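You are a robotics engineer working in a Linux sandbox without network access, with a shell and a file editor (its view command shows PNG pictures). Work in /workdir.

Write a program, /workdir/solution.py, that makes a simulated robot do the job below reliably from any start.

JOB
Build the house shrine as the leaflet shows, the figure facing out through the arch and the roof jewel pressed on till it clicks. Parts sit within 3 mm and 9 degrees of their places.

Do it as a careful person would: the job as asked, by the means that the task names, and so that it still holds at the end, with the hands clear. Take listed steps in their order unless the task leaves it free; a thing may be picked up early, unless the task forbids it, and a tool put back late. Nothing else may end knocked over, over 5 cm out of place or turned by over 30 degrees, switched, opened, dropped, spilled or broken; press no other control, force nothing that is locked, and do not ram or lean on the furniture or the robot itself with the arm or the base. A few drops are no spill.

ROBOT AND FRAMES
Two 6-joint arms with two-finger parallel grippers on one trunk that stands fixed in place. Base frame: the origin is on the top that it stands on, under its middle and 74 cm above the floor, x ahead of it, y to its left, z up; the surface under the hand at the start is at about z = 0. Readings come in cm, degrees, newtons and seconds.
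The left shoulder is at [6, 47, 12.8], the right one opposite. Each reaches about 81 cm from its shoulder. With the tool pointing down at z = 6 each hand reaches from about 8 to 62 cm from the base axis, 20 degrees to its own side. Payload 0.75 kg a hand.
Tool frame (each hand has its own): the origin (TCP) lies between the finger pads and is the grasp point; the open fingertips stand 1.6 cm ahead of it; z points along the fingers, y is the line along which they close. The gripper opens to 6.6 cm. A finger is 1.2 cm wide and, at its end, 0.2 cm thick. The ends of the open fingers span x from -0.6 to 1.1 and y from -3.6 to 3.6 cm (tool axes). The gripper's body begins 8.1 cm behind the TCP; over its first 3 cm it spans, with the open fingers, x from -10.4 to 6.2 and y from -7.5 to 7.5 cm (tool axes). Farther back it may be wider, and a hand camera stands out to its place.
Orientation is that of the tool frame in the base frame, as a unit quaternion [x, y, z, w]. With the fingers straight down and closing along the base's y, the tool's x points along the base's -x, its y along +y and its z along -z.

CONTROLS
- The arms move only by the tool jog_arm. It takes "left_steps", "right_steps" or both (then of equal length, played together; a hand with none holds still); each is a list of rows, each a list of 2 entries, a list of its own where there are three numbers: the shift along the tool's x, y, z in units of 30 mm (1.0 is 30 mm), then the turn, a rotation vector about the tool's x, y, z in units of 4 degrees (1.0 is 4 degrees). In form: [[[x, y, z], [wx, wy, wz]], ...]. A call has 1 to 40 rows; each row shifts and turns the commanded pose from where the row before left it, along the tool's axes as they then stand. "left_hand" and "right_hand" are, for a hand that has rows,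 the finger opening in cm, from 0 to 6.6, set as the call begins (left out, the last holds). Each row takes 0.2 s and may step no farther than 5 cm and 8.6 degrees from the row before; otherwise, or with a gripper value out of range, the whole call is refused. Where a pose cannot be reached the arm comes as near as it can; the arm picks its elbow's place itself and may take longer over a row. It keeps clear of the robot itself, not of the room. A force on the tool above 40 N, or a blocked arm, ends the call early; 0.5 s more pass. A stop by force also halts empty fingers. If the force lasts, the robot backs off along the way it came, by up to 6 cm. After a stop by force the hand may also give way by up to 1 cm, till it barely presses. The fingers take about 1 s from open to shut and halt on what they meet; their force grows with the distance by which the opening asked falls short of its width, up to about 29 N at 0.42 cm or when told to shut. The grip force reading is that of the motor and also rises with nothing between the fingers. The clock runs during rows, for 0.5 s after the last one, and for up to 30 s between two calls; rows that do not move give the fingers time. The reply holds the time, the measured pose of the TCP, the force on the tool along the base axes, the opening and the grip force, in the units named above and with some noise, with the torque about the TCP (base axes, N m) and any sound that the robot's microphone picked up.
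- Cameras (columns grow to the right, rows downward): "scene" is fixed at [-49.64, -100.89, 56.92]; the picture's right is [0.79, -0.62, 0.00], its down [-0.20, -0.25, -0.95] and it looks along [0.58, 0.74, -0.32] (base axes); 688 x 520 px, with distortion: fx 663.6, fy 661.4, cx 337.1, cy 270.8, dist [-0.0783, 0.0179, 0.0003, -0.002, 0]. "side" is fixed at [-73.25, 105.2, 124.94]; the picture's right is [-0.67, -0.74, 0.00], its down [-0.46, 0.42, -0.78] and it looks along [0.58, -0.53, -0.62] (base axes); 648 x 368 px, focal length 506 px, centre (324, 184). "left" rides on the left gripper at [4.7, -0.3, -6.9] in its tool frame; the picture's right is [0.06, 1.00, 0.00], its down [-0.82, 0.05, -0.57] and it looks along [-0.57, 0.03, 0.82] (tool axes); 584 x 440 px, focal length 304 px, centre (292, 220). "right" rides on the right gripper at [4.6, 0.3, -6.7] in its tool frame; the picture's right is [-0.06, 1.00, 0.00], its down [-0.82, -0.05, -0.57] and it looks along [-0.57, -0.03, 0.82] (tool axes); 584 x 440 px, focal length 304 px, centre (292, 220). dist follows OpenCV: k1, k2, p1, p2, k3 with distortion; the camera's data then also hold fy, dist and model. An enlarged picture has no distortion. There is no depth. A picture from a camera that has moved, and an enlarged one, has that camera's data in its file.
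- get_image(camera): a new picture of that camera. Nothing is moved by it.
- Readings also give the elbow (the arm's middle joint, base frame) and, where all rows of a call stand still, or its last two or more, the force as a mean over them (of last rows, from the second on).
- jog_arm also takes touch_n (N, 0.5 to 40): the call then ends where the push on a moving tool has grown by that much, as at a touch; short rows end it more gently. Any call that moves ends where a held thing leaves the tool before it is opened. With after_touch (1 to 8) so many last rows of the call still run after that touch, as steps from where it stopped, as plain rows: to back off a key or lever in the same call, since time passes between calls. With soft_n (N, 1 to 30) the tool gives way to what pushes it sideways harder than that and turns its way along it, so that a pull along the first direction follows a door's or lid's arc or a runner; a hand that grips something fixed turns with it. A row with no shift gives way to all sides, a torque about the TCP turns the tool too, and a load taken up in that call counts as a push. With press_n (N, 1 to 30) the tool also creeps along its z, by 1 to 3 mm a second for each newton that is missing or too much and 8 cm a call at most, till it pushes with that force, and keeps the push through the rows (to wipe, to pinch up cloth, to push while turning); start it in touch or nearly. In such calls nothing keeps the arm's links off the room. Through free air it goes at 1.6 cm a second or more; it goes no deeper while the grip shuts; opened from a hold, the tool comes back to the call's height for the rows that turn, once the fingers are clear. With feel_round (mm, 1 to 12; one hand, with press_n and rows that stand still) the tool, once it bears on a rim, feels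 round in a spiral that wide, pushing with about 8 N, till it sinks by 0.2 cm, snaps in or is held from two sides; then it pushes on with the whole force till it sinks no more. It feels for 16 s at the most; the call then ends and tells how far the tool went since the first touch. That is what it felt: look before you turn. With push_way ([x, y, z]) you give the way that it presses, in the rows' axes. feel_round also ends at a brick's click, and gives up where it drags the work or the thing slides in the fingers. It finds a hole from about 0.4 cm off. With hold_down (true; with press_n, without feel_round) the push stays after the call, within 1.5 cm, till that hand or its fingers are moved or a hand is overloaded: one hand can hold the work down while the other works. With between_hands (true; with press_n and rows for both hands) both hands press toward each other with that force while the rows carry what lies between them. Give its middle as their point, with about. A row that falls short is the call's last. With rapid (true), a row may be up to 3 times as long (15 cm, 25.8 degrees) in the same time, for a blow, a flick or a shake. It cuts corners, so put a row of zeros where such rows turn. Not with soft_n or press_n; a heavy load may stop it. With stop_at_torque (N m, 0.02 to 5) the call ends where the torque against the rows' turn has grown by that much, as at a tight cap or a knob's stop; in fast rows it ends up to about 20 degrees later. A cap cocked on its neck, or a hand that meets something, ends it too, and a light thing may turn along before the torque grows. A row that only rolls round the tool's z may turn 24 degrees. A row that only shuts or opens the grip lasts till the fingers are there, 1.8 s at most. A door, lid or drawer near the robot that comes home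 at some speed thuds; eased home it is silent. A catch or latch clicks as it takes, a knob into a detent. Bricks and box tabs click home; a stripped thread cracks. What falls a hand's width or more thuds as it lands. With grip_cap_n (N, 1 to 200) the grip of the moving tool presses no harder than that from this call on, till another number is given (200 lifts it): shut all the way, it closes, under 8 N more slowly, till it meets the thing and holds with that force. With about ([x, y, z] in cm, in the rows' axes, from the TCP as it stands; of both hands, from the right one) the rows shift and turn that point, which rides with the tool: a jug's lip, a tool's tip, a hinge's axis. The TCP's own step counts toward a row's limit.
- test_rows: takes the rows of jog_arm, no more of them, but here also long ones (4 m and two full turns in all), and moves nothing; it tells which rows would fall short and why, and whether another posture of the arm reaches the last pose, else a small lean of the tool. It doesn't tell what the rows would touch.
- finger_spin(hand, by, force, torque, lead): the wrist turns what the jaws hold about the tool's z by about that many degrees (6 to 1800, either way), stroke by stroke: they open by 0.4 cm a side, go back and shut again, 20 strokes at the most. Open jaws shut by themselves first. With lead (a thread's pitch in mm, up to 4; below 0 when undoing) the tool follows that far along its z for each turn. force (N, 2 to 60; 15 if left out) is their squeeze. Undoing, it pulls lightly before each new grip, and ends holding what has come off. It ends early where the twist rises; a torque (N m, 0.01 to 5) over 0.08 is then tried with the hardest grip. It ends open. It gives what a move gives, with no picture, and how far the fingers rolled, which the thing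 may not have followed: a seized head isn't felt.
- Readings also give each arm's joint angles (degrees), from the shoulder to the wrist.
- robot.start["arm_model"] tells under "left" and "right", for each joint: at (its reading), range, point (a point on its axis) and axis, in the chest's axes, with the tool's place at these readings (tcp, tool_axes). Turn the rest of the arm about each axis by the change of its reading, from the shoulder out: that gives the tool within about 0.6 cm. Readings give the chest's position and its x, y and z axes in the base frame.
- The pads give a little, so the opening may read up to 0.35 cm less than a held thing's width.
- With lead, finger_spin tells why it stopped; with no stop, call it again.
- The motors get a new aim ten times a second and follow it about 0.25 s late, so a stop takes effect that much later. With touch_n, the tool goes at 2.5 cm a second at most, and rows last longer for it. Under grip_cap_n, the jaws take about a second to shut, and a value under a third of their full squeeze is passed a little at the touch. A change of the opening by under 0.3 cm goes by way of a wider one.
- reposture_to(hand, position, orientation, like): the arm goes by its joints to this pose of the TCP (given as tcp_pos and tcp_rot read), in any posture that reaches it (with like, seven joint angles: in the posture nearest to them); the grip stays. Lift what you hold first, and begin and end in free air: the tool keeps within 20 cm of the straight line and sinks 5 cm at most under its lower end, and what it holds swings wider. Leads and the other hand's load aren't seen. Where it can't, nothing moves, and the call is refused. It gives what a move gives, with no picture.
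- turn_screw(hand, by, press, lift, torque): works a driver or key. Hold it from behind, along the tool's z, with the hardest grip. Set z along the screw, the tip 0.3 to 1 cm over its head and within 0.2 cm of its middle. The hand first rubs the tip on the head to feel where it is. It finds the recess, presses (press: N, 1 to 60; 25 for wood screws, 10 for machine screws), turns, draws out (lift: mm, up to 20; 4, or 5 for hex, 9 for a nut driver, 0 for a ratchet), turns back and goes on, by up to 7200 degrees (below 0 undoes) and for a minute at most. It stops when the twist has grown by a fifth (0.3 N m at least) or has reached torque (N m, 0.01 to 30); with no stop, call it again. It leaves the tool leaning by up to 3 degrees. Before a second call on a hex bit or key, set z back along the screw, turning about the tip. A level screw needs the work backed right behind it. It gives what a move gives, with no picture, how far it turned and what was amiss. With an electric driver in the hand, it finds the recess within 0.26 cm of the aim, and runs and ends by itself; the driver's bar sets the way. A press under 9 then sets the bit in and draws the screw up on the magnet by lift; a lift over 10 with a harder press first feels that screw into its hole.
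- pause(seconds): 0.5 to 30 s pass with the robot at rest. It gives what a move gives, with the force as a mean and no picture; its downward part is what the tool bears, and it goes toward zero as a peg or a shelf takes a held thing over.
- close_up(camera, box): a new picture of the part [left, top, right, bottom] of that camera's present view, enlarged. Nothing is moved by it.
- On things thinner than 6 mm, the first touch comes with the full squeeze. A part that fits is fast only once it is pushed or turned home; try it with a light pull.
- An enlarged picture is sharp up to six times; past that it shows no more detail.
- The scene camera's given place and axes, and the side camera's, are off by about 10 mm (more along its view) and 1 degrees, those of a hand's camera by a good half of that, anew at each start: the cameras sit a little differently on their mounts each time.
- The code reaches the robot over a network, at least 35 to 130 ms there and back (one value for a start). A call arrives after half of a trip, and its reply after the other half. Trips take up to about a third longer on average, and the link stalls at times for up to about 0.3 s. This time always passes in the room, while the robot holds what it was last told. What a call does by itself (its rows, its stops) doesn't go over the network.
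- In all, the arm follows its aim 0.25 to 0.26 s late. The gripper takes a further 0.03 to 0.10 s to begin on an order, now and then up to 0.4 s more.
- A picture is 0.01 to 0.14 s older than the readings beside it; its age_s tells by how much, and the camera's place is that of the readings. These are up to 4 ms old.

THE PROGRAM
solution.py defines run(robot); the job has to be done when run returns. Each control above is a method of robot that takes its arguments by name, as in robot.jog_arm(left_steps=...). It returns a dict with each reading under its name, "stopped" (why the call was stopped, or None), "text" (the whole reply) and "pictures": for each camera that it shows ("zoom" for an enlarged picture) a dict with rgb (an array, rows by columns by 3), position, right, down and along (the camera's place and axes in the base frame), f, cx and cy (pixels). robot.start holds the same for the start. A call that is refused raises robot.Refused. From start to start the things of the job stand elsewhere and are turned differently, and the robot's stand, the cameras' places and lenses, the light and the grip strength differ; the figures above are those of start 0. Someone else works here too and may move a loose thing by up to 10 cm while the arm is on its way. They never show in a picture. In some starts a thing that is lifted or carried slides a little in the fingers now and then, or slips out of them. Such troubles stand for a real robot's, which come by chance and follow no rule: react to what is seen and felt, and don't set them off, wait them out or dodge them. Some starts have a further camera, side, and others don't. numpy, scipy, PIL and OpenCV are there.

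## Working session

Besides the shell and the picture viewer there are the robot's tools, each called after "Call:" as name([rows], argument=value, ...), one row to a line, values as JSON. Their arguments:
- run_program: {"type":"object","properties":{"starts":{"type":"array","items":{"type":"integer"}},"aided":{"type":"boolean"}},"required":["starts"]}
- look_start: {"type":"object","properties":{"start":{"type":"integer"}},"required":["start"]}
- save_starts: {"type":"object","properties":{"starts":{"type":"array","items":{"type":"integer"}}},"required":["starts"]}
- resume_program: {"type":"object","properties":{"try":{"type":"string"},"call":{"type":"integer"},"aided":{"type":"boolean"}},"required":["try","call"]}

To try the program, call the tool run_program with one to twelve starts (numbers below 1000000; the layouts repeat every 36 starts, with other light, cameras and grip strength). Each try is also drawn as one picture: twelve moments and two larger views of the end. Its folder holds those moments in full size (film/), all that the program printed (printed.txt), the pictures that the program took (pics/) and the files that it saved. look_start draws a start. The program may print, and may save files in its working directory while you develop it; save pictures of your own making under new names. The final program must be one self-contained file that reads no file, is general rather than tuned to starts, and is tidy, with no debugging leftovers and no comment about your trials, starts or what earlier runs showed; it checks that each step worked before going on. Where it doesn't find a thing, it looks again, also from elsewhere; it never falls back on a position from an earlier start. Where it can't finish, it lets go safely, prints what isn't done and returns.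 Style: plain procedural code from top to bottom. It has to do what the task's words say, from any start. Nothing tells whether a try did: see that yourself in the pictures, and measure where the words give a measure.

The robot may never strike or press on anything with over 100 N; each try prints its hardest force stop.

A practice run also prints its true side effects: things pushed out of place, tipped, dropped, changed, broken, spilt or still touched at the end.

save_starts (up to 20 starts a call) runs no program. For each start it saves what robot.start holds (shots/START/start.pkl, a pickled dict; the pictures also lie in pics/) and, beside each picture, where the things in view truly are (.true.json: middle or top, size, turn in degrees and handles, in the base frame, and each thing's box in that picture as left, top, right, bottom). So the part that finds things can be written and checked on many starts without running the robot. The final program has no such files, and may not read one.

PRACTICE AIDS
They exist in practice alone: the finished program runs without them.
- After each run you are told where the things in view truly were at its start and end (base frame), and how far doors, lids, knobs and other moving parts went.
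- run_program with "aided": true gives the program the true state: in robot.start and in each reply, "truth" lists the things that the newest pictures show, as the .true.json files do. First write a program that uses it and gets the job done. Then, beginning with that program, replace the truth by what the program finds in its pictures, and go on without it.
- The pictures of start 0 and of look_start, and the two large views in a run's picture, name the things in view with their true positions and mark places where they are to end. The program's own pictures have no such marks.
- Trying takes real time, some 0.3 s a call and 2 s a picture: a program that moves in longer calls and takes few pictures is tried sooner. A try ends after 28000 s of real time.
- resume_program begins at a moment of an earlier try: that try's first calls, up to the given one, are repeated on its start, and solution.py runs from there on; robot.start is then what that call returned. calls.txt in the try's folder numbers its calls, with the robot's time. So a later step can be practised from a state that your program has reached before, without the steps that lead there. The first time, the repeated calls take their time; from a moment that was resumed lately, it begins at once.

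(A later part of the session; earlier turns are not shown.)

```bash
cd /workdir && ls && wc -l src/*.py exp/*.py
```

```text
__pycache__
build.sh
dev.py
exp
layouts
layouts.py
mock.py
mont.py
pics
plan.py
runs
shots
show.py
solution.py
src
src_019
src_024
src_025
src_029
src_034
src_old
start0
state_1057_578.pkl
t.py
t2.py
tools_truth.py
tr.sh
verify.py
   132 src/a_geom.py
    63 src/b_kin.py
   299 src/c_vision.py
    89 src/d_models.py
   172 src/e_arm.py
   215 src/f_plan.py
   222 src/g_find.py
   102 src/h_learn.py
   201 src/i_grip.py
   299 src/j_handle.py
   308 src/k_build.py
    37 src/l_main.py
    43 exp/e1.py
    19 exp/e10.py
   101 exp/e11.py
    51 exp/e12.py
    50 exp/e13.py
   113 exp/e14.py
    33 exp/e2.py
    28 exp/e3.py
    56 exp/e4.py
    34 exp/e5.py
    27 exp/e6.py
   155 exp/e7.py
    47 exp/e8.py
    38 exp/e9.py
    19 exp/kin.py
    46 exp/lib0.py
   258 exp/log.py
    27 exp/sub.py
    23 exp/tr1.py
    55 exp/tr2.py
    35 exp/tr3.py
  3397 total
```

```bash
cd /workdir && cat src/a_geom.py src/b_kin.py src/c_vision.py
```

```text
import re
from collections import namedtuple
from itertools import product

import cv2
import numpy as np
from scipy.linalg import block_diag
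from scipy.sparse.csgraph import dijkstra
from scipy.spatial import ConvexHull
from scipy.spatial.distance import cdist
from scipy.spatial.transform import Rotation


# ---------------------------------------------------------------- poses (4x4, cm)

def pose(p=(0, 0, 0), R=None):
    T = np.eye(4)
    T[:3, 3] = p
    if R is not None:
        T[:3, :3] = R
    return T


def rot(axis, degrees):
    return Rotation.from_euler(axis, degrees, degrees=True).as_matrix()


def from_vec(v):
    return cv2.Rodrigues(np.asarray(v, float))[0]


def to_vec(R):
    return Rotation.from_matrix(R).as_rotvec()


def flat(x, y, z=0.0, yaw=0.0):
    return pose((x, y, z), rot('z', yaw))


def inv(T):
    return pose(-T[:3, :3].T @ T[:3, 3], T[:3, :3].T)


def apply(T, points):
    return np.asarray(points, float) @ T[:3, :3].T + T[:3, 3]


def nudge(T, step):
    """The pose shifted by step[:3] and turned about its origin by step[3:] (outer axes)."""
    return pose(T[:3, 3] + step[:3], from_vec(step[3:]) @ T[:3, :3])


def moved(T, shift):
    return pose(shift) @ T


def raised(T, height):
    return moved(T, (0, 0, height))


def between(A, B):
    """The step that nudges A onto B."""
    return np.r_[B[:3, 3] - A[:3, 3], to_vec(B[:3, :3] @ A[:3, :3].T)]


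def yaw_of(T):
    return np.degrees(np.arctan2(T[1, 0] - T[0, 1], T[0, 0] + T[1, 1]))


def level(T):
    return flat(T[0, 3], T[1, 3], 0, yaw_of(T))


def lean_of(T):
    return np.degrees(np.arccos(np.clip(T[2, 2], -1, 1)))


def wrap(degrees, period=360.0):
    return (degrees + period / 2) % period - period / 2


def unit(v):
    v = np.asarray(v, float)
    return v / (np.linalg.norm(v, axis=-1, keepdims=True) + 1e-12)


def norm(v):
    return float(np.linalg.norm(v))


# ---------------------------------------------------------------- convex solids

def solid(points, stuff, creases=True):
    """A convex piece of one material: its planes, and its edges with the faces beside them."""
    points = np.asarray(points, float)
    hull = ConvexHull(points)
    planes, face = np.unique(np.round(hull.equations, 5) + 0.0, axis=0, return_inverse=True)
    face = face.ravel()
    edges = []
    for i, triangle in enumerate(hull.simplices):
        for k, j in enumerate(hull.neighbors[i]):
            if i < j and planes[face[i], :3] @ planes[face[j], :3] < 0.9999:
                edges.append((triangle[(k + 1) % 3], triangle[(k + 2) % 3], face[i], face[j]))
    edges = np.array(edges)
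    bend = np.sum(planes[edges[:, 2], :3] * planes[edges[:, 3], :3], axis=1)
    return dict(points=points, planes=planes, edges=edges, stuff=stuff, sharp=(bend < 0.6) & creases, round=False)


def stack(levels, stuff, x=0.0, y=0.0, creases=True):
    """A rectangular piece from its (half width, half depth, height) levels."""
    return solid([(x + i * a, y + j * b, z) for a, b, z in levels for i in (-1, 1) for j in (-1, 1)], stuff, creases)


def box(a, b, z0, z1, stuff, x=0.0, y=0.0, creases=True):
    return stack([(a, b, z0), (a, b, z1)], stuff, x, y, creases)


def turned(profile, stuff, x=0.0, y=0.0, squash=1.0, creases=False):
    """A round piece from its (radius, height) profile."""
    angles = np.arange(24) * np.pi / 12
    points = [(x + r * np.cos(a), y + squash * r * np.sin(a), z) for r, z in profile for a in angles]
    return dict(solid(points, stuff, creases), round=(x, y, squash) == (0, 0, 1))


def sheet(outline, half, stuff, creases=True):
    """A plate in the x-z plane from the right half of its outline."""
    return solid([(i * x, j * half, z) for x, z in outline for i in (-1, 1) for j in (-1, 1)], stuff, creases)


def joined(parts):
    """One model from several, each with its pose."""
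    return [dict(piece, points=apply(T, piece['points']), planes=piece['planes'] @ inv(T), round=False) for model, T in parts for piece in model]


# ---------------------------------------------------------------- arm kinematics (degrees)

SIDE = dict(left=1.0, right=-1.0)
SHOULDER = {h: np.array([6.0, 47.0 * s, 12.8]) for h, s in SIDE.items()}
UPPER, CRANK, FORE, HAND = 30.0, 5.955, 30.0, 19.98
JOINTS = [0, 1, 3, 4, 5, 6]
LOWEST = np.array([-170, -95, 26, -170, 12, -171.0])
HIGHEST = np.array([170, 66, 165, 170, 122, 171.0])


def turn_y(a):
    c, s = np.cos(a), np.sin(a)
    return np.array([[c, 0, s], [0, 1, 0], [-s, 0, c]])


def turn_z(a):
    c, s = np.cos(a), np.sin(a)
    return np.array([[c, -s, 0], [s, c, 0], [0, 0, 1]])


def chain(h, q):
    """The tool's pose, and each joint's axis and a point on it."""
    a, sign = np.radians(q), -SIDE[h]
    R0 = turn_z(sign * a[0])
    R1 = R0 @ turn_y(a[1])
    R2 = R1 @ turn_y(a[2])
    R3 = R2 @ turn_z(sign * a[3])
    R4 = R3 @ turn_y(a[4])
    elbow = SHOULDER[h] + R1 @ (CRANK, 0, UPPER)
    wrist = elbow + R2[:, 2] * FORE
    axes = np.array([sign * R0[:, 2], R0[:, 1], R0[:, 1], sign * R2[:, 2], R3[:, 1], sign * R4[:, 2]])
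    points = np.array([SHOULDER[h], SHOULDER[h], elbow, wrist, wrist, wrist])
    return pose(wrist + R4[:, 2] * HAND, R4 @ turn_z(sign * a[5])), axes, points


def forward(h, q):
    return chain(h, q)[0]


def jacobian(h, q):
    """The tool's shift (cm) and turn (radians) for one degree of each joint."""
    T, axes, points = chain(h, q)
    return np.radians(np.vstack([np.cross(axes, T[:3, 3] - points).T, axes.T]))


def inverse(h, T):
    """Joint angles for a tool pose, or for an array of them; the elbow comes out straight where a pose is too far."""
    x, y, z = np.moveaxis(T[..., :3, 3] - HAND * T[..., :3, 2] - SHOULDER[h], -1, 0)
    upper, crank, sign = np.hypot(UPPER, CRANK), np.arctan2(CRANK, UPPER), -SIDE[h]
    bend = np.arccos(np.clip((x * x + y * y + z * z - upper ** 2 - FORE ** 2) / (2 * upper * FORE), -1, 1))
    lift = np.arctan2(np.hypot(x, y), z) - np.arctan2(FORE * np.sin(bend), upper + FORE * np.cos(bend))
    waist, (a, b, c) = np.arctan2(y, x), np.moveaxis(T[..., :3, :3], (-2, -1), (0, 1))
    a, b = np.cos(waist) * a + np.sin(waist) * b, np.cos(waist) * b - np.sin(waist) * a
    a, c = np.cos(lift + bend) * a - np.sin(lift + bend) * c, np.sin(lift + bend) * a + np.cos(lift + bend) * c
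    return np.degrees(np.stack([sign * waist, lift - crank, bend + crank, sign * np.arctan2(b[2], a[2]),
                                np.arccos(np.clip(c[2], -1, 1)), sign * np.arctan2(c[1], -c[0])], -1))


def aim(yaw, tilt=0.0):
    """Fingers down, the camera facing yaw; tilt swings the fingertips that way."""
    return turn_z(np.radians(yaw)) @ turn_y(np.radians(180.0 - tilt))


# ---------------------------------------------------------------- fitting models to pictures

COLOURS = dict(table=(125, 122, 116), red=(175, 55, 45), pit=(95, 25, 22), gold=(200, 150, 45), tan=(175, 145, 95),
               brown=(52, 40, 38), robe=(120, 52, 32), slate=(58, 58, 62), black=(32, 30, 30), paper=(200, 196, 190))
STUFFS = list(COLOURS)
KINDS = np.array([3, 0, 0, 1, 1, 2, 0, 2, 2, 3])
OPPONENT = np.array([[0.25, 0.25, 0.25], [1.0, -1.0, 0.0], [0.4, 0.4, -0.8]], np.float32)
SHADES = np.array([COLOURS[s] for s in STUFFS]) @ OPPONENT.T
RECENT = []


def project(view, points):
    c = (np.asarray(points, float) - view['T'][:3, 3]) @ view['T'][:3, :3]
    return c[..., :2] / np.maximum(c[..., 2:], 0.3) * view['f'] + view['c']


def rays(view, pixels):
    d = (np.asarray(pixels, float) - view['c']) / view['f']
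    return np.concatenate([d, np.ones(d.shape[:-1] + (1,))], -1) @ view['T'][:3, :3].T


def cast(view, pixels, scene):
    """What each pixel shows of the scene, a list of (model, pose): depth, entry, material, normal."""
    (u, v), count = np.float32(pixels).T.copy(), len(pixels)
    depth, owner, stuff, normal = np.full(count, 1e3), np.full(count, -1), np.zeros(count, int), np.zeros((count, 3))
    for n, (model, T) in enumerate(scene):
        local = dict(view, T=inv(T) @ view['T'])
        d, uv = rays(local, pixels).T.copy(), project(local, np.concatenate([piece['points'] for piece in model]))
        starts = np.cumsum([0] + [len(piece['points']) for piece in model[:-1]])
        for piece, (u0, v0), (u1, v1) in zip(model, np.minimum.reduceat(uv, starts).tolist(), np.maximum.reduceat(uv, starts).tolist()):
            near = np.flatnonzero((u >= u0) & (u <= u1) & (v >= v0) & (v <= v1))
            if not len(near):
                continue
            N = piece['planes'][:, :3]
            outside = N @ local['T'][:3, 3] + piece['planes'][:, 3]
            front, closing = outside > 0, (N / -(outside[:, None] + 1e-12)) @ d[:, near]
            if front.any():
                entry = closing[front].min(0)
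                hit = (entry > closing[~front].max(0)) & (entry * depth[near] > 1)
                i = near[hit]
                depth[i], owner[i], stuff[i] = 1 / entry[hit], n, STUFFS.index(piece['stuff'])
                normal[i] = (N[front] @ T[:3, :3].T)[closing[front][:, hit].argmin(0)]
    return depth, owner, stuff, normal


def outline(view, model, T, others=(), spacing=5.0):
    """Points along the model's visible edges, with their picture normals and the colour step expected there."""
    eye = apply(inv(T), view['T'][:3, 3])
    ends, source = [], []
    for n, piece in enumerate(model):
        front = piece['planes'][:, :3] @ eye + piece['planes'][:, 3] > 0
        e = piece['edges']
        e = e[(front[e[:, 2]] != front[e[:, 3]]) | (front[e[:, 2]] & piece['sharp'])]
        ends.append(piece['points'][e[:, :2]])
        source.append(np.c_[np.full(len(e), n), e[:, :2]])
    ends, source = np.concatenate(ends), np.concatenate(source)
    uv = project(view, apply(T, ends))
    length = np.linalg.norm(uv[:, 1] - uv[:, 0], axis=1)
    count = np.diff(np.r_[0, np.round(np.cumsum(np.minimum(length, 1500) / spacing))]).astype(int)
    edge = np.repeat(np.arange(len(ends)), count)
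    t = (np.arange(len(edge)) - np.repeat(np.cumsum(count) - count, count) + 0.5) / count[edge]
    points = ends[edge, 0] + t[:, None] * (ends[edge, 1] - ends[edge, 0])
    across = unit(uv[edge, 1] - uv[edge, 0])[:, ::-1] * (1, -1)
    world = apply(T, points)
    at = project(view, world)
    far = (world - view['T'][:3, 3]) @ view['T'][:3, 2]
    keep = np.flatnonzero(np.all((at > 4) & (at < np.array(view['img'].shape[1::-1]) - 5), axis=1) & (far > 1))
    points, across, at, far, edge, t = (a[keep] for a in (points, across, at, far, edge, t))
    scene = [(model, T)] + list(others)
    depth, owner, stuff, normal = (a.reshape((4, len(at)) + a.shape[1:]) for a in cast(
        view, np.concatenate([at + k * across for k in (-0.4, 0.4, -3, 3)]), scene))
    hidden = (depth[:2] < far - 0.25).any(0) | ((owner > 0) & (depth < far - 0.25)).any(0)
    own = ((owner[:2] == 0) & (np.abs(depth[:2] - far) < 0.6)).any(0)
    differs = (stuff[0] != stuff[1]) | (np.sum(normal[0] * normal[1], axis=1) < 0.7)
    keep = ~hidden & own & differs
    step, kinds = SHADES[stuff[1]] - SHADES[stuff[0]], KINDS[stuff[:2].T]
    round_ = np.array([piece['round'] for piece in model])[source[edge, 0]]
    return dict(points=points[keep], across=across[keep], step=step[keep], kinds=kinds[keep], round=round_[keep], source=source[edge][keep], t=t[keep])


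def cached(view, key, make):
    """A picture derived from the view; the latest few are kept."""
    if key not in view['layers']:
        view['layers'][key] = make()
        RECENT.append((view['layers'], key))
        if len(RECENT) > 20:
            layers, old = RECENT.pop(0)
            layers.pop(old, None)
    return view['layers'][key]


def layer(view, blur):
    """The picture in opponent colours, smoothed."""
    return cached(view, blur, lambda: cv2.GaussianBlur(view['img'].astype(np.float32) @ OPPONENT.T, (0, 0), blur))


def sample(image, pixels):
    pixels = (pixels - 0.5).astype(np.float32)
    return cv2.remap(image, pixels[..., 0], pixels[..., 1], cv2.INTER_LINEAR, borderMode=cv2.BORDER_REPLICATE)


def edge_likeness(change, step):
    """The size of changes of colour, counted less where they go against each mark's expected step."""
    size = np.sqrt(np.einsum('...k,...k', change, change))
    agree = np.einsum('...k,...k', change, np.float32(unit(step))) / (size + 1e-6)
    return size * np.where(np.any(step, axis=-1), np.clip(0.25 + 1.25 * agree, 0.1, 1), np.float32(0.7))


def edge_strength(view, marks, at, reach):
    """How much each place along each normal looks like the expected edge."""
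    stride = max(0.5, reach / 16)
    offsets = np.arange(-reach - stride, reach + 1.5 * stride, stride)
    line = at[:, None] + offsets[None, :, None] * marks['across'][:, None]
    image = layer(view, 0.8 if stride < 1 else 1.5)
    side = marks['across'][:, None, ::-1] * (1.5, -1.5)
    profile = (sample(image, line) + sample(image, line + side) + sample(image, line - side)) / 3
    slope = (profile[:, 2:] - profile[:, :-2]) / np.float32(2 * stride) / (profile[:, :, 0].mean(1) + 25)[:, None, None]
    return offsets[1:-1], edge_likeness(slope, marks['step'][:, None])


def match(view, marks, T, reach):
    """For each mark, the offset of the likeliest edge within reach, and a weight."""
    at = project(view, apply(T, marks['points']))
    offsets, raw = edge_strength(view, marks, at, reach)
    peak = np.zeros(raw.shape, bool)
    peak[:, 1:-1] = (raw[:, 1:-1] >= raw[:, :-2]) & (raw[:, 1:-1] > raw[:, 2:])
    score = peak * raw / (raw + 0.05) * np.exp(-0.5 * (offsets / (0.8 * reach)) ** 2)
    i, k = np.arange(len(at)), np.clip(score.argmax(1), 1, len(offsets) - 2)
    a, b, c = raw[i, k - 1], raw[i, k], raw[i, k + 1]
    offset = offsets[k] + np.clip(0.5 * (a - c) / np.minimum(a - 2 * b + c, -1e-9), -1, 1) * (offsets[1] - offsets[0])
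    weight = peak[i, k] * np.clip((b - 0.008) / 0.03, 0, 1)
    return at + offset[:, None] * marks['across'], weight


def pixel_rates(view, points, across, centre):
    """How far points move along their picture normals for a shift of their body and a turn about centre."""
    R = view['T'][:3, :3]
    c = (points - view['T'][:3, 3]) @ R
    g = np.c_[across, -np.sum(across * c[:, :2], axis=1) / c[:, 2]] * (view['f'] / c[:, 2:]) @ R.T
    return np.c_[g, np.cross(points - centre, g)]


def levered(lever, axes=np.eye(3)):
    """The step of a pose for a shift along and a turn about axes that lie at lever from its origin."""
    A = np.kron(np.eye(2), axes)
    A[:3, 3:] = np.cross(lever, axes.T).T
    return A


def spread(shift, turn, axes=np.eye(3), lever=(0, 0, 0)):
    """The covariance of a pose known to so many cm and degrees."""
    A = levered(lever, axes)
    return A @ np.diag(np.r_[np.broadcast_to(shift, 3), np.radians(np.broadcast_to(turn, 3))] ** 2) @ A.T


def body(model, T, doubt):
    """A model to be fitted, with the guess at its pose and that guess's covariance."""
    return dict(model=model, T=T, guess=T, doubt=doubt, held=False, share=0.0)


def placed(b, view):
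    """A body's pose when the picture was taken: a held one has drifted with its hand since."""
    return view['drift'] @ b['T'] if b['held'] else b['T']


def move_view(view, M):
    view['T'], view['hand'] = M @ view['T'], [(model, M @ T) for model, T in view['hand']]


def loose_cameras(views, point):
    """Bodies by which several views may give a little about a point."""
    return [body(None, pose(point), spread(0.15, 0.35)) for _ in views if len(views) > 1]


def fit(views, bodies, others=(), cameras=(), reaches=(6, 4, 3, 2.5)):
    """Refine the bodies' poses, and those of the cameras if given, on the edges of the views. A held body comes first, and
    rides with the last camera. Each body is told the share of its edges that was found. Gives the covariance of all poses."""
    everything = bodies + list(cameras)
    links = np.eye(6 * len(everything))
    if bodies[0]['held']:
        links[:6, -6:] = -levered((cameras[-1]['T'] - bodies[0]['T'])[:3, 3])
    prior = links.T @ block_diag(*[np.linalg.inv(b['doubt']) for b in everything]) @ links
    for reach in reaches:
        found = []
        for (i, b), (j, view) in product(enumerate(bodies), enumerate(views)):
            rest = [(c['model'], c['T']) for c in bodies if c is not b]
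            marks = outline(view, b['model'], placed(b, view), rest + list(others) + view['hand'])
            if len(marks['t']) > 5 and (i == 0 or view['anchored']):
                found.append((i, j, marks) + match(view, marks, placed(b, view), reach))
        for _ in range(4):
            H, g = prior.copy(), prior @ np.concatenate([between(b['T'], b['guess']) for b in everything])
            tally = np.zeros((len(bodies), len(views), 2))
            for i, j, marks, target, weight in found:
                T = placed(bodies[i], views[j])
                points = apply(T, marks['points'])
                miss = np.sum((target - project(views[j], points)) * marks['across'], axis=1)
                J = np.zeros((len(miss), len(everything), 6))
                J[:, i] = pixel_rates(views[j], points, marks['across'], T[:3, 3])
                J[:, i, 3:] -= np.outer(marks['round'] * (J[:, i, 3:] @ T[:3, 2]), T[:3, 2])
                if cameras:
                    J[:, len(bodies) + j] = -pixel_rates(views[j], points, marks['across'], cameras[j]['T'][:3, 3])
                J, w = J.reshape(len(miss), -1), weight / (1 + (miss / (0.3 * reach)) ** 2) ** 2 / (1.0 + 0.02 * len(miss))
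                H, g = H + J.T @ (J * w[:, None]), g + J.T @ (w * miss)
                tally[i, j] = np.sum(weight * (np.abs(miss) < 1.5)), len(miss)
            for n, (b, step) in enumerate(zip(everything, np.linalg.solve(H, g).reshape(-1, 6))):
                b['T'], before = nudge(b['T'], step), b['T']
                if n >= len(bodies):
                    move_view(views[n - len(bodies)], b['T'] @ inv(before))
    for b, counts in zip(bodies, tally):
        b['share'], b['counts'] = counts[:, 0].sum() / max(counts[:, 1].sum(), 10), counts
    return np.linalg.inv(H)


def ramp(x, low, high):
    return np.clip((x - low) / (high - low), 0, 1)


def sharp_tints(view):
    r, g, b = cv2.split(cv2.GaussianBlur(view['img'].astype(np.float32), (0, 0), 0.7) / view['white'])
    warm, sunny = (r - g) / (r + g + 0.25), (g - b) / (g + b + 0.25)
    lit = ramp(r, 0.36, 0.5)
    red = ramp(warm, 0.08, 0.16) * ramp(warm - 0.8 * sunny, -0.02, 0.04) * lit
    yellow = ramp(sunny, 0.05, 0.11) * (lit - red)
    dark = ramp(-(r + g + b) / 3, -0.66, -0.46) * (1 - red - yellow)
    return cv2.merge([red, yellow, dark, ramp(b, 0.9, 1.6)])


def tints(view, blur):
    """How reddish, yellowish, dark and bright each pixel is."""
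    return cached(view, ('tints', blur), lambda: cv2.GaussianBlur(cached(view, 'tints', lambda: sharp_tints(view)), (0, 0), blur))


def agreement(view, marks, T, steps, width):
    """For each step of the pose, how well the tints on both sides of the outline suit the model, and how marked an edge lies between them."""
    use = slice(None, None, 1 + len(marks['t']) // 160)
    arms, kinds, step = marks['points'][use] @ T[:3, :3].T, marks['kinds'][use], marks['step'][use]
    if len(arms) < 4:
        return np.zeros((2, len(steps)))
    turns = Rotation.from_rotvec(steps[:, 3:]).as_matrix()
    at = np.float32(project(view, arms @ turns.transpose(0, 2, 1) + (T[:3, 3] + steps[:, :3])[:, None]))
    across, blur = np.float32(marks['across'][use] * width), round(width * 0.5, 1)
    inside = np.all((at > 0) & (at < view['img'].shape[1::-1]), axis=2)
    wanted = np.diff(np.eye(4)[kinds] * (1, 1, 1, 0), axis=1)[:, 0]
    size = np.abs(wanted).sum(1, keepdims=True)
    change = sample(tints(view, blur), at + across) - sample(tints(view, blur), at - across)
    suits = np.sum(inside * np.einsum('hnk,nk->hn', change, np.float32(wanted / np.maximum(size, 1))), axis=1) / max(np.sum(size > 0), 1)
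    ahead, behind = (sample(layer(view, blur), at + across * side) for side in (0.7, -0.7))
    raw = edge_likeness((ahead - behind) / ((ahead + behind)[..., :1] / 2 + 25), step)
    return np.array([suits, np.mean(inside * raw / (raw + 0.2), axis=1)])


def search(views, b, others=(), widths=(6, 4, 2.5, 1.6)):
    """Move a body to the pose near its guess whose outline best suits the pictures."""
    dice = np.random.default_rng(0)
    root, prior = np.linalg.cholesky(b['doubt']).T, np.linalg.inv(b['doubt'])
    steps = np.r_[np.zeros((1, 6)), dice.normal(size=(1500, 6)) @ root * dice.uniform(0.5, 1.4, (1500, 1))]
    for n, width in enumerate(widths):
        T, here = b['T'], between(b['guess'], b['T'])
        suits, edges = np.mean([agreement(v, outline(v, b['model'], T, list(others) + v['hand']), T, steps - here, width) for v in views], axis=0)
        order = np.argsort(0.004 * np.sum(steps @ prior * steps, axis=1) - 0.6 * suits - edges)[:20]
        b['T'], b['suits'], elite = nudge(b['guess'], steps[order[0]]), suits[order[0]], steps[order]
        steps = np.r_[elite, np.repeat(elite, 30, axis=0) + dice.normal(size=(600, 6)) @ root * 0.35 * 0.55 ** n]


def locate(views, model, guess, doubt, others=()):
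    """Search for a model near a guess, then fit it. Gives the body."""
    b = dict(body(model, guess, doubt), views=[dict(view) for view in views])
    search(views, b, others)
    fit(b['views'], [b], others, loose_cameras(views, b['T'][:3, 3]))
    return b


def likeness(view, model, T, others):
    """How well a posed model explains the edges and the tints of a picture."""
    scene, size = list(others) + view['hand'], np.array(view['img'].shape[1::-1])
    marks = outline(view, model, T, scene, 3)
    if len(marks['t']) < 6:
        return 0.0
    at = project(view, apply(T, marks['points']))
    edges = edge_strength(view, marks, at, 1.5)[1].max(1)
    pixels = np.stack(np.meshgrid(*np.linspace(*np.clip([at.min(0) - 6, at.max(0) + 6], 1, size - 1), 32).T), -1)
    _, owner, stuff, _ = cast(view, pixels.reshape(-1, 2), [(model, T)] + scene)
    wrong = np.abs(sample(tints(view, 1.0), pixels).reshape(-1, 4) - np.eye(4)[KINDS[stuff]]) @ (2, 4, 0, 0)
    return np.mean(edges / (edges + 0.03)) - np.mean(wrong * (owner == 0))


def recognise(views, model, guess, doubt, yaws, others=()):
    """Locate a model at each of several turns about its own axis; gives the likeliest body."""
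    first = locate(views, model, guess, doubt, others)
    if len(yaws) == 1:
        return first
    doubt = spread(np.minimum(np.sqrt(np.diag(doubt)[:3]), 0.25), (0.3, 0.3, 5))
    found = [locate(views, model, first['T'] @ flat(0, 0, 0, yaw), doubt, others) for yaw in yaws]
    best = max(found, key=lambda b: sum(likeness(view, model, b['T'], others) for view in b['views']))
    best['guess'] = best['T']
    fit(best['views'], [best], others, loose_cameras(views, best['T'][:3, 3]), (4, 4, 3, 2.5))
    return best
```

```bash
cd /workdir && cat src/d_models.py src/e_arm.py
```

```text
# ---------------------------------------------------------------- shapes of the gripper and of the kit

def fingers(gap, whole=True):
    """The fingers in the tool frame; their tapered ends alone, or with the part next to the camera."""
    pieces = []
    for s in (-1, 1):
        ends = [(x, s * (gap / 2 + y), 1.6) for x in (-0.223, 0.77) for y in (0.0, 0.165)]
        ends += [(x, s * (gap / 2 + y), -3.0) for x in (-1.787, 1.721) for y in (0.412, 2.075)]
        pieces.append(solid(ends, 'black', False))
        if whole:
            roots = [(x, s * (gap / 2 + y), z) for x0, x1, y0, y1, z in
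                     ((-1.8, 1.7, 0.4, 2.1, -2.9), (-2.6, 2.45, 0.45, 2.5, -4.2), (-2.6, 2.45, 0.5, 2.9, -5.6))
                     for x in (x0, x1) for y in (y0, y1)]
            pieces.append(solid(roots, 'black', False))
    return pieces


def pit(a, b, z, x=0.0, y=0.0):
    return box(a, b, z - 0.004, z + 0.004, 'pit', x, y)


def peg(a, top, z0, z1, z2, x=0.0, y=0.0):
    return stack([(a, a, z0), (a, a, z1), (top, top, z2)], 'tan', x, y)


def limb(a, b, radius, stuff):
    """A rod with round ends."""
    ball = unit([(i, j, k) for i in (-1, 0, 1) for j in (-1, 0, 1) for k in (-1, 0, 1) if i or j or k]) * radius
    return solid(np.r_[ball + a, ball + b], stuff, False)


def eave(i, j):
    """An upturned corner of the roof."""
    points = [(8.2, 8.2, 0.6), (8.2, 8.2, 1.45), (5, 5, 0), (5, 5, 1.65), (8.13, 5, 0), (5, 8.13, 0), (8.13, 5, 0.75), (5, 8.13, 0.75)]
    return solid(np.array(points) * (i, j, 1), 'slate', False)


DECK, PEG = 2.4, 2.7
CORNERS = [(-1, 1), (1, 1), (-1, -1), (1, -1)]
LEAF = [(1.35, 1.27), (2.54, 3.9), (2.78, 6.1), (2.36, 7.9), (1.5, 9.3), (0.07, 11.2)]
PANEL = [(3.7, 0), (3.95, 0.25), (3.95, 11.55), (3.7, 11.8)]
SHAPES = dict(
    base=[box(7.5, 9.8, 0, 1.15, 'black'), box(7.1, 9.4, 1.15, DECK, 'red'), pit(1.03, 0.28, DECK, 0, 5.7), peg(0.47, 0.33, DECK, 3.1, 3.3, 0, PEG)]
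    + [pit(0.53, 0.53, DECK, 4.5 * i, 3 + 4.5 * j) for i, j in CORNERS]
    + [turned([(r, DECK - 0.004), (r, DECK + 0.004)], 'pit', x, -6.9) for r, x in ((1.25, -5), (1.35, 0), (1.25, 5))],
    halo=[solid([(i * a * share, j * b, z) for a, z in LEAF for share, b in ((1, 0.15), (0.55, 0.21)) for i, j in CORNERS], 'gold', False),
          box(1.28, 0.32, 1, 1.27, 'gold'), stack([(0.88, 0.13, 0), (0.98, 0.23, 0.1), (0.98, 0.23, 1)], 'gold')],
    lotus=[turned([(1.8, 0), (1.8, 0.3)], 'gold'), turned([(1.8, 0.3), (2.2, 0.84), (2.11, 1.7)], 'gold', creases=True), peg(0.39, 0.27, 1.7, 2.38, 2.6)],
    figure=[turned(profile, 'robe', squash=0.8) for profile in (
        [(1.6, 0), (1.4, 2)], [(1.4, 2), (1.55, 3.9), (1.43, 5.03), (0.82, 5.66)], [(0.85, 5.6), (0.89, 6.37), (0.68, 7.02), (0.2, 7.43)])]
    + [box(0.14, 0.1, 0.55, 3.3, 'gold', 0, -1.25, False), turned([(0.15, 5.7), (0.44, 6.0), (0.44, 6.57), (0.15, 6.92)], 'tan', 0, -0.53, 0.75)]
    + [limb(a, (1.35 * s, -0.82, 3.36), 0.37, 'robe') for s in (-1, 1) for a in ((1.2 * s, -0.32, 4.7), (0, -1.46, 3.88))],
    post=[box(0.2875, 0.2875, 1, 13, 'red', 0.6125 * i, 0.6125 * j) for i, j in CORNERS]
    + [box(0.5, 0.5, 1, 13, 'red'), peg(0.35, 0.15, 13, 13.55, 14), peg(0.48, 0.36, 1, 0.25, 0)],
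    plain=[sheet(PANEL, 0.25, 'brown')], lattice=[sheet(PANEL, 0.25, 'tan')],
    arch=[solid([(s * x, y, z) for x, z in PANEL + [(2.75, 0), (2.75, 11.8)] for y in (-0.25, 0.25)], 'gold') for s in (-1, 1)]
    + [box(2.75, 0.25, 0, 0.85, 'gold'), box(2.75, 0.25, 10.3, 11.8, 'gold')],
    bowl=[turned([(1.19, 0), (1.29, 0.1), (1.29, 0.8)], 'brown'), turned([(1.46, 2.796), (1.46, 2.804)], 'black'),
          turned([(1.29, 0.8), (1.9, 1.3), (2.0, 1.7), (2.0, 2.6), (1.91, 2.8)], 'brown')],
    candlestick=[turned([(1.11, 0), (1.19, 0.08), (1.19, 0.87), (0.59, 1.28)], 'brown'), turned([(0.59, 1.28), (0.59, 3.55)], 'brown'),
                 turned([(0.59, 2.97), (0.78, 3.29), (0.59, 3.55)], 'brown'), turned([(0.59, 3.55), (0.99, 4.09), (0.99, 4.34)], 'brown'),
                 turned([(0.49, 4.34), (0.49, 6.19), (0.1, 6.4)], 'red')],
    lid=[turned([(1.3, 0), (1.4, 0.1), (1.4, 0.62)], 'gold'), turned([(1.9, 0.62), (1.9, 0.89), (1.34, 1.38), (0.62, 1.7)], 'gold'),
         turned([(0.62, 1.7), (0.62, 2.63), (0.29, 2.91)], 'gold')],
    ceiling=[stack([(5.6, 5.6, 0), (6.2, 6.2, 0.6), (6.2, 6.2, 1)], 'red'), peg(1.5, 1.3, 1, 2.15, 2.4)]
    + [pit(0.4, 0.4, z, 4.5 * i, 4.5 * j) for i, j in CORNERS for z in (0, 1)],
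    roof=[stack([(a, b, 0), (a, b, 0.72), (min(a, 4.7), min(b, 4.7), 1.8)], 'slate', creases=False) for a, b in ((8.13, 5), (5, 8.13))]
    + [stack([(4.7, 4.7, 1.8), (1.68, 1.68, 3.8)], 'slate', creases=False), box(1.68, 1.68, 3.8, 5.12, 'gold'),
       turned([(0.26, 5.12), (0.26, 5.85), (0.16, 6.0)], 'gold')] + [eave(i, j) for i, j in CORNERS],
    jewel=[turned([(0.8, 0), (0.8, 0.3)], 'gold'), turned([(0.8, 0.3), (1.05, 0.8), (1.14, 1.4), (1.0, 2.0), (0.5, 2.6), (0.07, 3.3)], 'gold')],
    rack=[box(4.63, 10.76, 0, 1.8, 'tan')], holder=[box(9.85, 2.9, 0, 2, 'tan')], leaflet=[box(0.05, 21.07, 0, 30.1, 'paper')])

# Rough solids for keeping clear: half width, half depth, bottom, top, corner radius.
BLOCKS = dict(
    base=[(7.5, 9.8, 0, DECK, 0)], halo=[(2.75, 0.25, 1, 8.5, 0), (1.4, 0.2, 0, 11.2, 0)], lotus=[(2.2, 2.2, 0, 1.7, 2.2), (0.4, 0.4, 0, 2.6, 0)],
    figure=[(1.7, 1.5, 0, 5.6, 1.2), (0.9, 0.9, 0, 7.4, 0.9)], post=[(0.9, 0.9, 1, 13, 0), (0.4, 0.4, 0, 14, 0)],
    plain=[(3.95, 0.25, 0, 11.8, 0)], lattice=[(3.95, 0.25, 0, 11.8, 0)], arch=[(3.95, 0.25, 0, 11.8, 0)],
    bowl=[(2, 2, 0, 2.8, 2)], candlestick=[(1.2, 1.2, 0, 1.2, 1.2), (1, 1, 0, 4.4, 1), (0.5, 0.5, 0, 6.4, 0.5)],
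    lid=[(1.9, 1.9, 0, 1.4, 1.9), (0.65, 0.65, 0, 3, 0.65)], ceiling=[(6.2, 6.2, 0, 1, 0), (1.5, 1.5, 0, 2.4, 0)],
    roof=[(8.2, 8.2, 0, 1.5, 0), (4, 4, 0, 3, 0), (1.7, 1.7, 0, 5.1, 0), (0.3, 0.3, 0, 6, 0.3)], jewel=[(1.15, 1.15, 0, 3.3, 1.15)],
    rack=[(4.7, 10.8, 0, 1.8, 0)], holder=[(9.9, 2.9, 0, 2, 0)], leaflet=[(0.3, 21.2, 0, 30.2, 0)])

# How the parts stand in the rack, in the holder and on the base.
STORED = dict(
    rack={'halo': flat(0, -8.92, 1), 'plain': flat(0, -4.38, 0.6), 'lattice 1': flat(0, 0.03, 0.6), 'arch': flat(0, 4.43, 0.6),
          'lattice 2': flat(0, 8.84, 0.6)},
    holder={'post %d' % (n + 1): flat(5 * n - 7.5, 0, 1) for n in range(4)}, base={})


# ---------------------------------------------------------------- moving the arms and taking pictures

NOMINAL = {h: SHOULDER[h].copy() for h in SIDE}
BAND = np.array([0.15, 0.7, 0.3, 0.12, 0.2, 0.12])  # degrees by which friction makes each joint lag
WIDE = 6.6
DETAIL = 30.0  # pixels to a cm in enlarged pictures
ARM = {h: dict(offset=np.zeros(6), skew=np.eye(4), held=None, white=None) for h in SIDE}
LINK = dict(robot=None, reply=None, clicked=False)


class Trouble(Exception):
    """A step did not go as planned."""


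def other(h):
    return 'right' if h == 'left' else 'left'


def slack(h, q):
    """Degrees to the nearest end of the joint ranges that the program uses."""
    read = q - ARM[h]['offset']
    return np.minimum(read - LOWEST, HIGHEST - read).min(-1)


def read_pose(reply, h):
    return pose(reply[h + '_tcp_pos'], Rotation.from_quat(reply[h + '_tcp_rot']).as_matrix())


def listen(reply):
    """Note whether the jewel's catch was last heard to take, or to let go."""
    for sound in re.findall('click|snap|pop', ' '.join(re.findall('heard:.*', reply.get('text', '')))):
        LINK['clicked'] = sound != 'pop' and 'roof' in STORED['base']
    return reply


def take_in(reply):
    LINK['reply'] = listen(reply)
    for h, arm in ARM.items():
        arm['q'] = inverse(h, moved(read_pose(reply, h), SHOULDER[h] - NOMINAL[h])) + arm['offset']
        arm['gap'] = reply[h + '_finger_gap']
        arm['tool'] = forward(h, arm['q'])


def connect(robot):
    LINK['robot'] = robot
    take_in(robot.start)
    for h, arm in ARM.items():
        picture = robot.start['pictures'][h]
        axes = Rotation.from_matrix(np.c_[picture['right'], picture['down'], picture['along']]).as_matrix()
        arm['mount'] = inv(arm['tool']) @ pose(picture['position'], axes)
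        arm['lens'] = dict(f=picture['f'], c=np.array([picture['cx'], picture['cy']]), size=np.array(picture['rgb'].shape[1::-1]))
        arm['command'] = arm['q'].copy()


def as_rows(h, path):
    """The rows that lead through joint commands."""
    poses = [forward(h, q - ARM[h]['offset']) for q in path]
    steps = [inv(a) @ b for a, b in zip(poses, poses[1:])]
    return [[(s[:3, 3] / 3).tolist(), (np.degrees(to_vec(s[:3, :3])) / 4).tolist()] for s in steps]


def permitted(h, legs):
    """Whether the robot's own check finds the legs of a way clear of itself."""
    corners = np.array([ARM[h]['command']] + [leg[-1] for leg in legs])
    along = np.r_[0, np.cumsum(np.abs(np.diff(corners, axis=0)).max(1) + 0.01)]
    at = np.linspace(0, along[-1], 2 + min(int(along[-1] / 4), 39))
    rows = as_rows(h, np.array([np.interp(at, along, joint) for joint in corners.T]).T)
    try:
        return 'would meet' not in listen(LINK['robot'].test_rows(**{h + '_steps': rows}))['text']
    except LINK['robot'].Refused:
        return True


def play(h, commands, rest=2, **options):
    """Play joint commands as rows, then rest for some rows. Tells whether the arm could take them all."""
    arm, path = ARM[h], [ARM[h]['command']]
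    for q in commands:
        step = between(forward(h, path[-1]), forward(h, q))
        path += list(np.linspace(path[-1], q, 2 + int(max(norm(step[:3]) / 4.6, np.degrees(norm(step[3:])) / 7.9)))[1:])
    rows = as_rows(h, path) + [[[0.0] * 3] * 2] * rest
    for first in range(0, len(rows), 40):
        try:
            take_in(LINK['robot'].jog_arm(**{h + '_steps': rows[first:first + 40]}, **options))
        except LINK['robot'].Refused as refusal:
            raise Trouble('a move of the %s arm was refused: %s' % (h, refusal))
        stopped, short = LINK['reply']['stopped'], 'out of reach' in LINK['reply']['text']
        arm['command'] = arm['q'].copy() if stopped or short else path[min(first + 40, len(path) - 1)]
        if stopped:
            raise Trouble('the %s arm was stopped: %s' % (h, stopped))
        if short:
            return False
    return True


def led(h, path):
    """Commands for a path that run ahead of it by each joint's friction."""
    arm = ARM[h]
    lead, commands = np.clip(arm['command'] - arm['q'], -BAND, BAND), []
    for a, b in zip([arm['q']] + list(path), path):
        lead = np.clip(lead + 4 * (b - a), -BAND, BAND)
        commands.append(b + lead)
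    return commands


def paced(h, path, pace):
    """The rows of a path of joint angles, speeding up and slowing down gently; pace is the share of full speed."""
    path = np.array(path)
    fine = np.concatenate([np.linspace(a, b, 2 + int(np.abs(b - a).max() / 3))[:-1] for a, b in zip(path, path[1:])] + [path[-1:]])
    poses = [forward(h, q) for q in fine]
    steps = np.array([between(a, b) for a, b in zip(poses, poses[1:])])
    cost = np.max([np.linalg.norm(steps[:, :3], axis=1) / 4.0, np.degrees(np.linalg.norm(steps[:, 3:], axis=1)) / 7.2,
                   np.abs(np.diff(fine, axis=0)).max(1) / 9], axis=0) / pace
    along = np.r_[0, np.cumsum(cost)]
    count = int(np.ceil(along[-1])) + 2
    speed = np.minimum(np.minimum(np.arange(1, count + 1), np.arange(count, 0, -1)) / 3, 1)
    at = np.cumsum(speed) / speed.sum() * along[-1]
    return list(np.array([np.interp(at, along, joint) for joint in fine.T]).T)


def follow(h, legs, rest=2, pace=1.0):
    """Run through legs of joint angles in free air, one after another; where the arm comes to rest corrects the account of its command.
    Tells whether it has got to the end."""
    arm, rows = ARM[h], []
    for leg in legs:
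        rows += paced(h, [rows[-1] if rows else arm['q']] + list(leg), pace)
    arrived = play(h, led(h, rows) + rows[-1:] * 2, max(rest - 1, 0))
    arm['command'] = arm['command'] + 0.35 * (arm['q'] - arm['command'])
    return arrived


def straight(h, A, B):
    """Joint angles along the straight way from one tool pose to another."""
    step = between(A, B)
    count = 1 + int(max(norm(step[:3]), np.degrees(norm(step[3:])) / 3))
    return [inverse(h, nudge(A, step * (i + 1) / count)) for i in range(count)]


def set_gap(h, gap, rest=4):
    play(h, [], rest, **{h + '_hand': float(gap)})


def whiteness(image):
    """The colour of the grey table."""
    a = image[::3, ::3].reshape(-1, 3).astype(np.float32)
    grey = (np.ptp(a, axis=1) < 0.3 * a.mean(1)) & (a.mean(1) > 70) & (a.mean(1) < 200)
    return np.median(a[grey], axis=0) if grey.sum() > 500 else np.float32(COLOURS['table'])


def camera(h, q=None):
    arm = ARM[h]
    return dict(arm['lens'], T=(arm['tool'] if q is None else forward(h, q)) @ arm['mount'])


def look(h, points=None):
    """A picture of the hand's camera, enlarged round the points if there are any."""
    arm, picture = ARM[h], None
    if points is not None:
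        size, far = arm['lens']['size'], norm(np.mean(points, axis=0) - camera(h)['T'][:3, 3])
        uv = np.clip(project(camera(h), points), 0, size)
        half = size * max(np.max((np.ptp(uv, axis=0) + 16) / size), arm['lens']['f'] / (DETAIL * far), 0.2) / 2
        if half[0] < 0.46 * size[0]:
            middle = np.clip((uv.min(0) + uv.max(0)) / 2, half, size - half)
            box_ = [int(round(v)) for v in np.r_[middle - half, middle + half]]
            picture = listen(LINK['robot'].close_up(camera=h, box=box_))['pictures']['zoom']
    if picture is None:
        picture = listen(LINK['robot'].get_image(camera=h))['pictures'][h]
    image = picture['rgb']
    return dict(camera(h), f=picture['f'], c=np.array([picture['cx'], picture['cy']]), img=image, layers={}, arm=h,
                read=arm['q'] - arm['offset'], gap=arm['gap'], hand=[(fingers(arm['gap']), arm['tool'])], partner=ARM[other(h)]['q'].copy(),
                white=whiteness(image) if arm['white'] is None else arm['white'])
```

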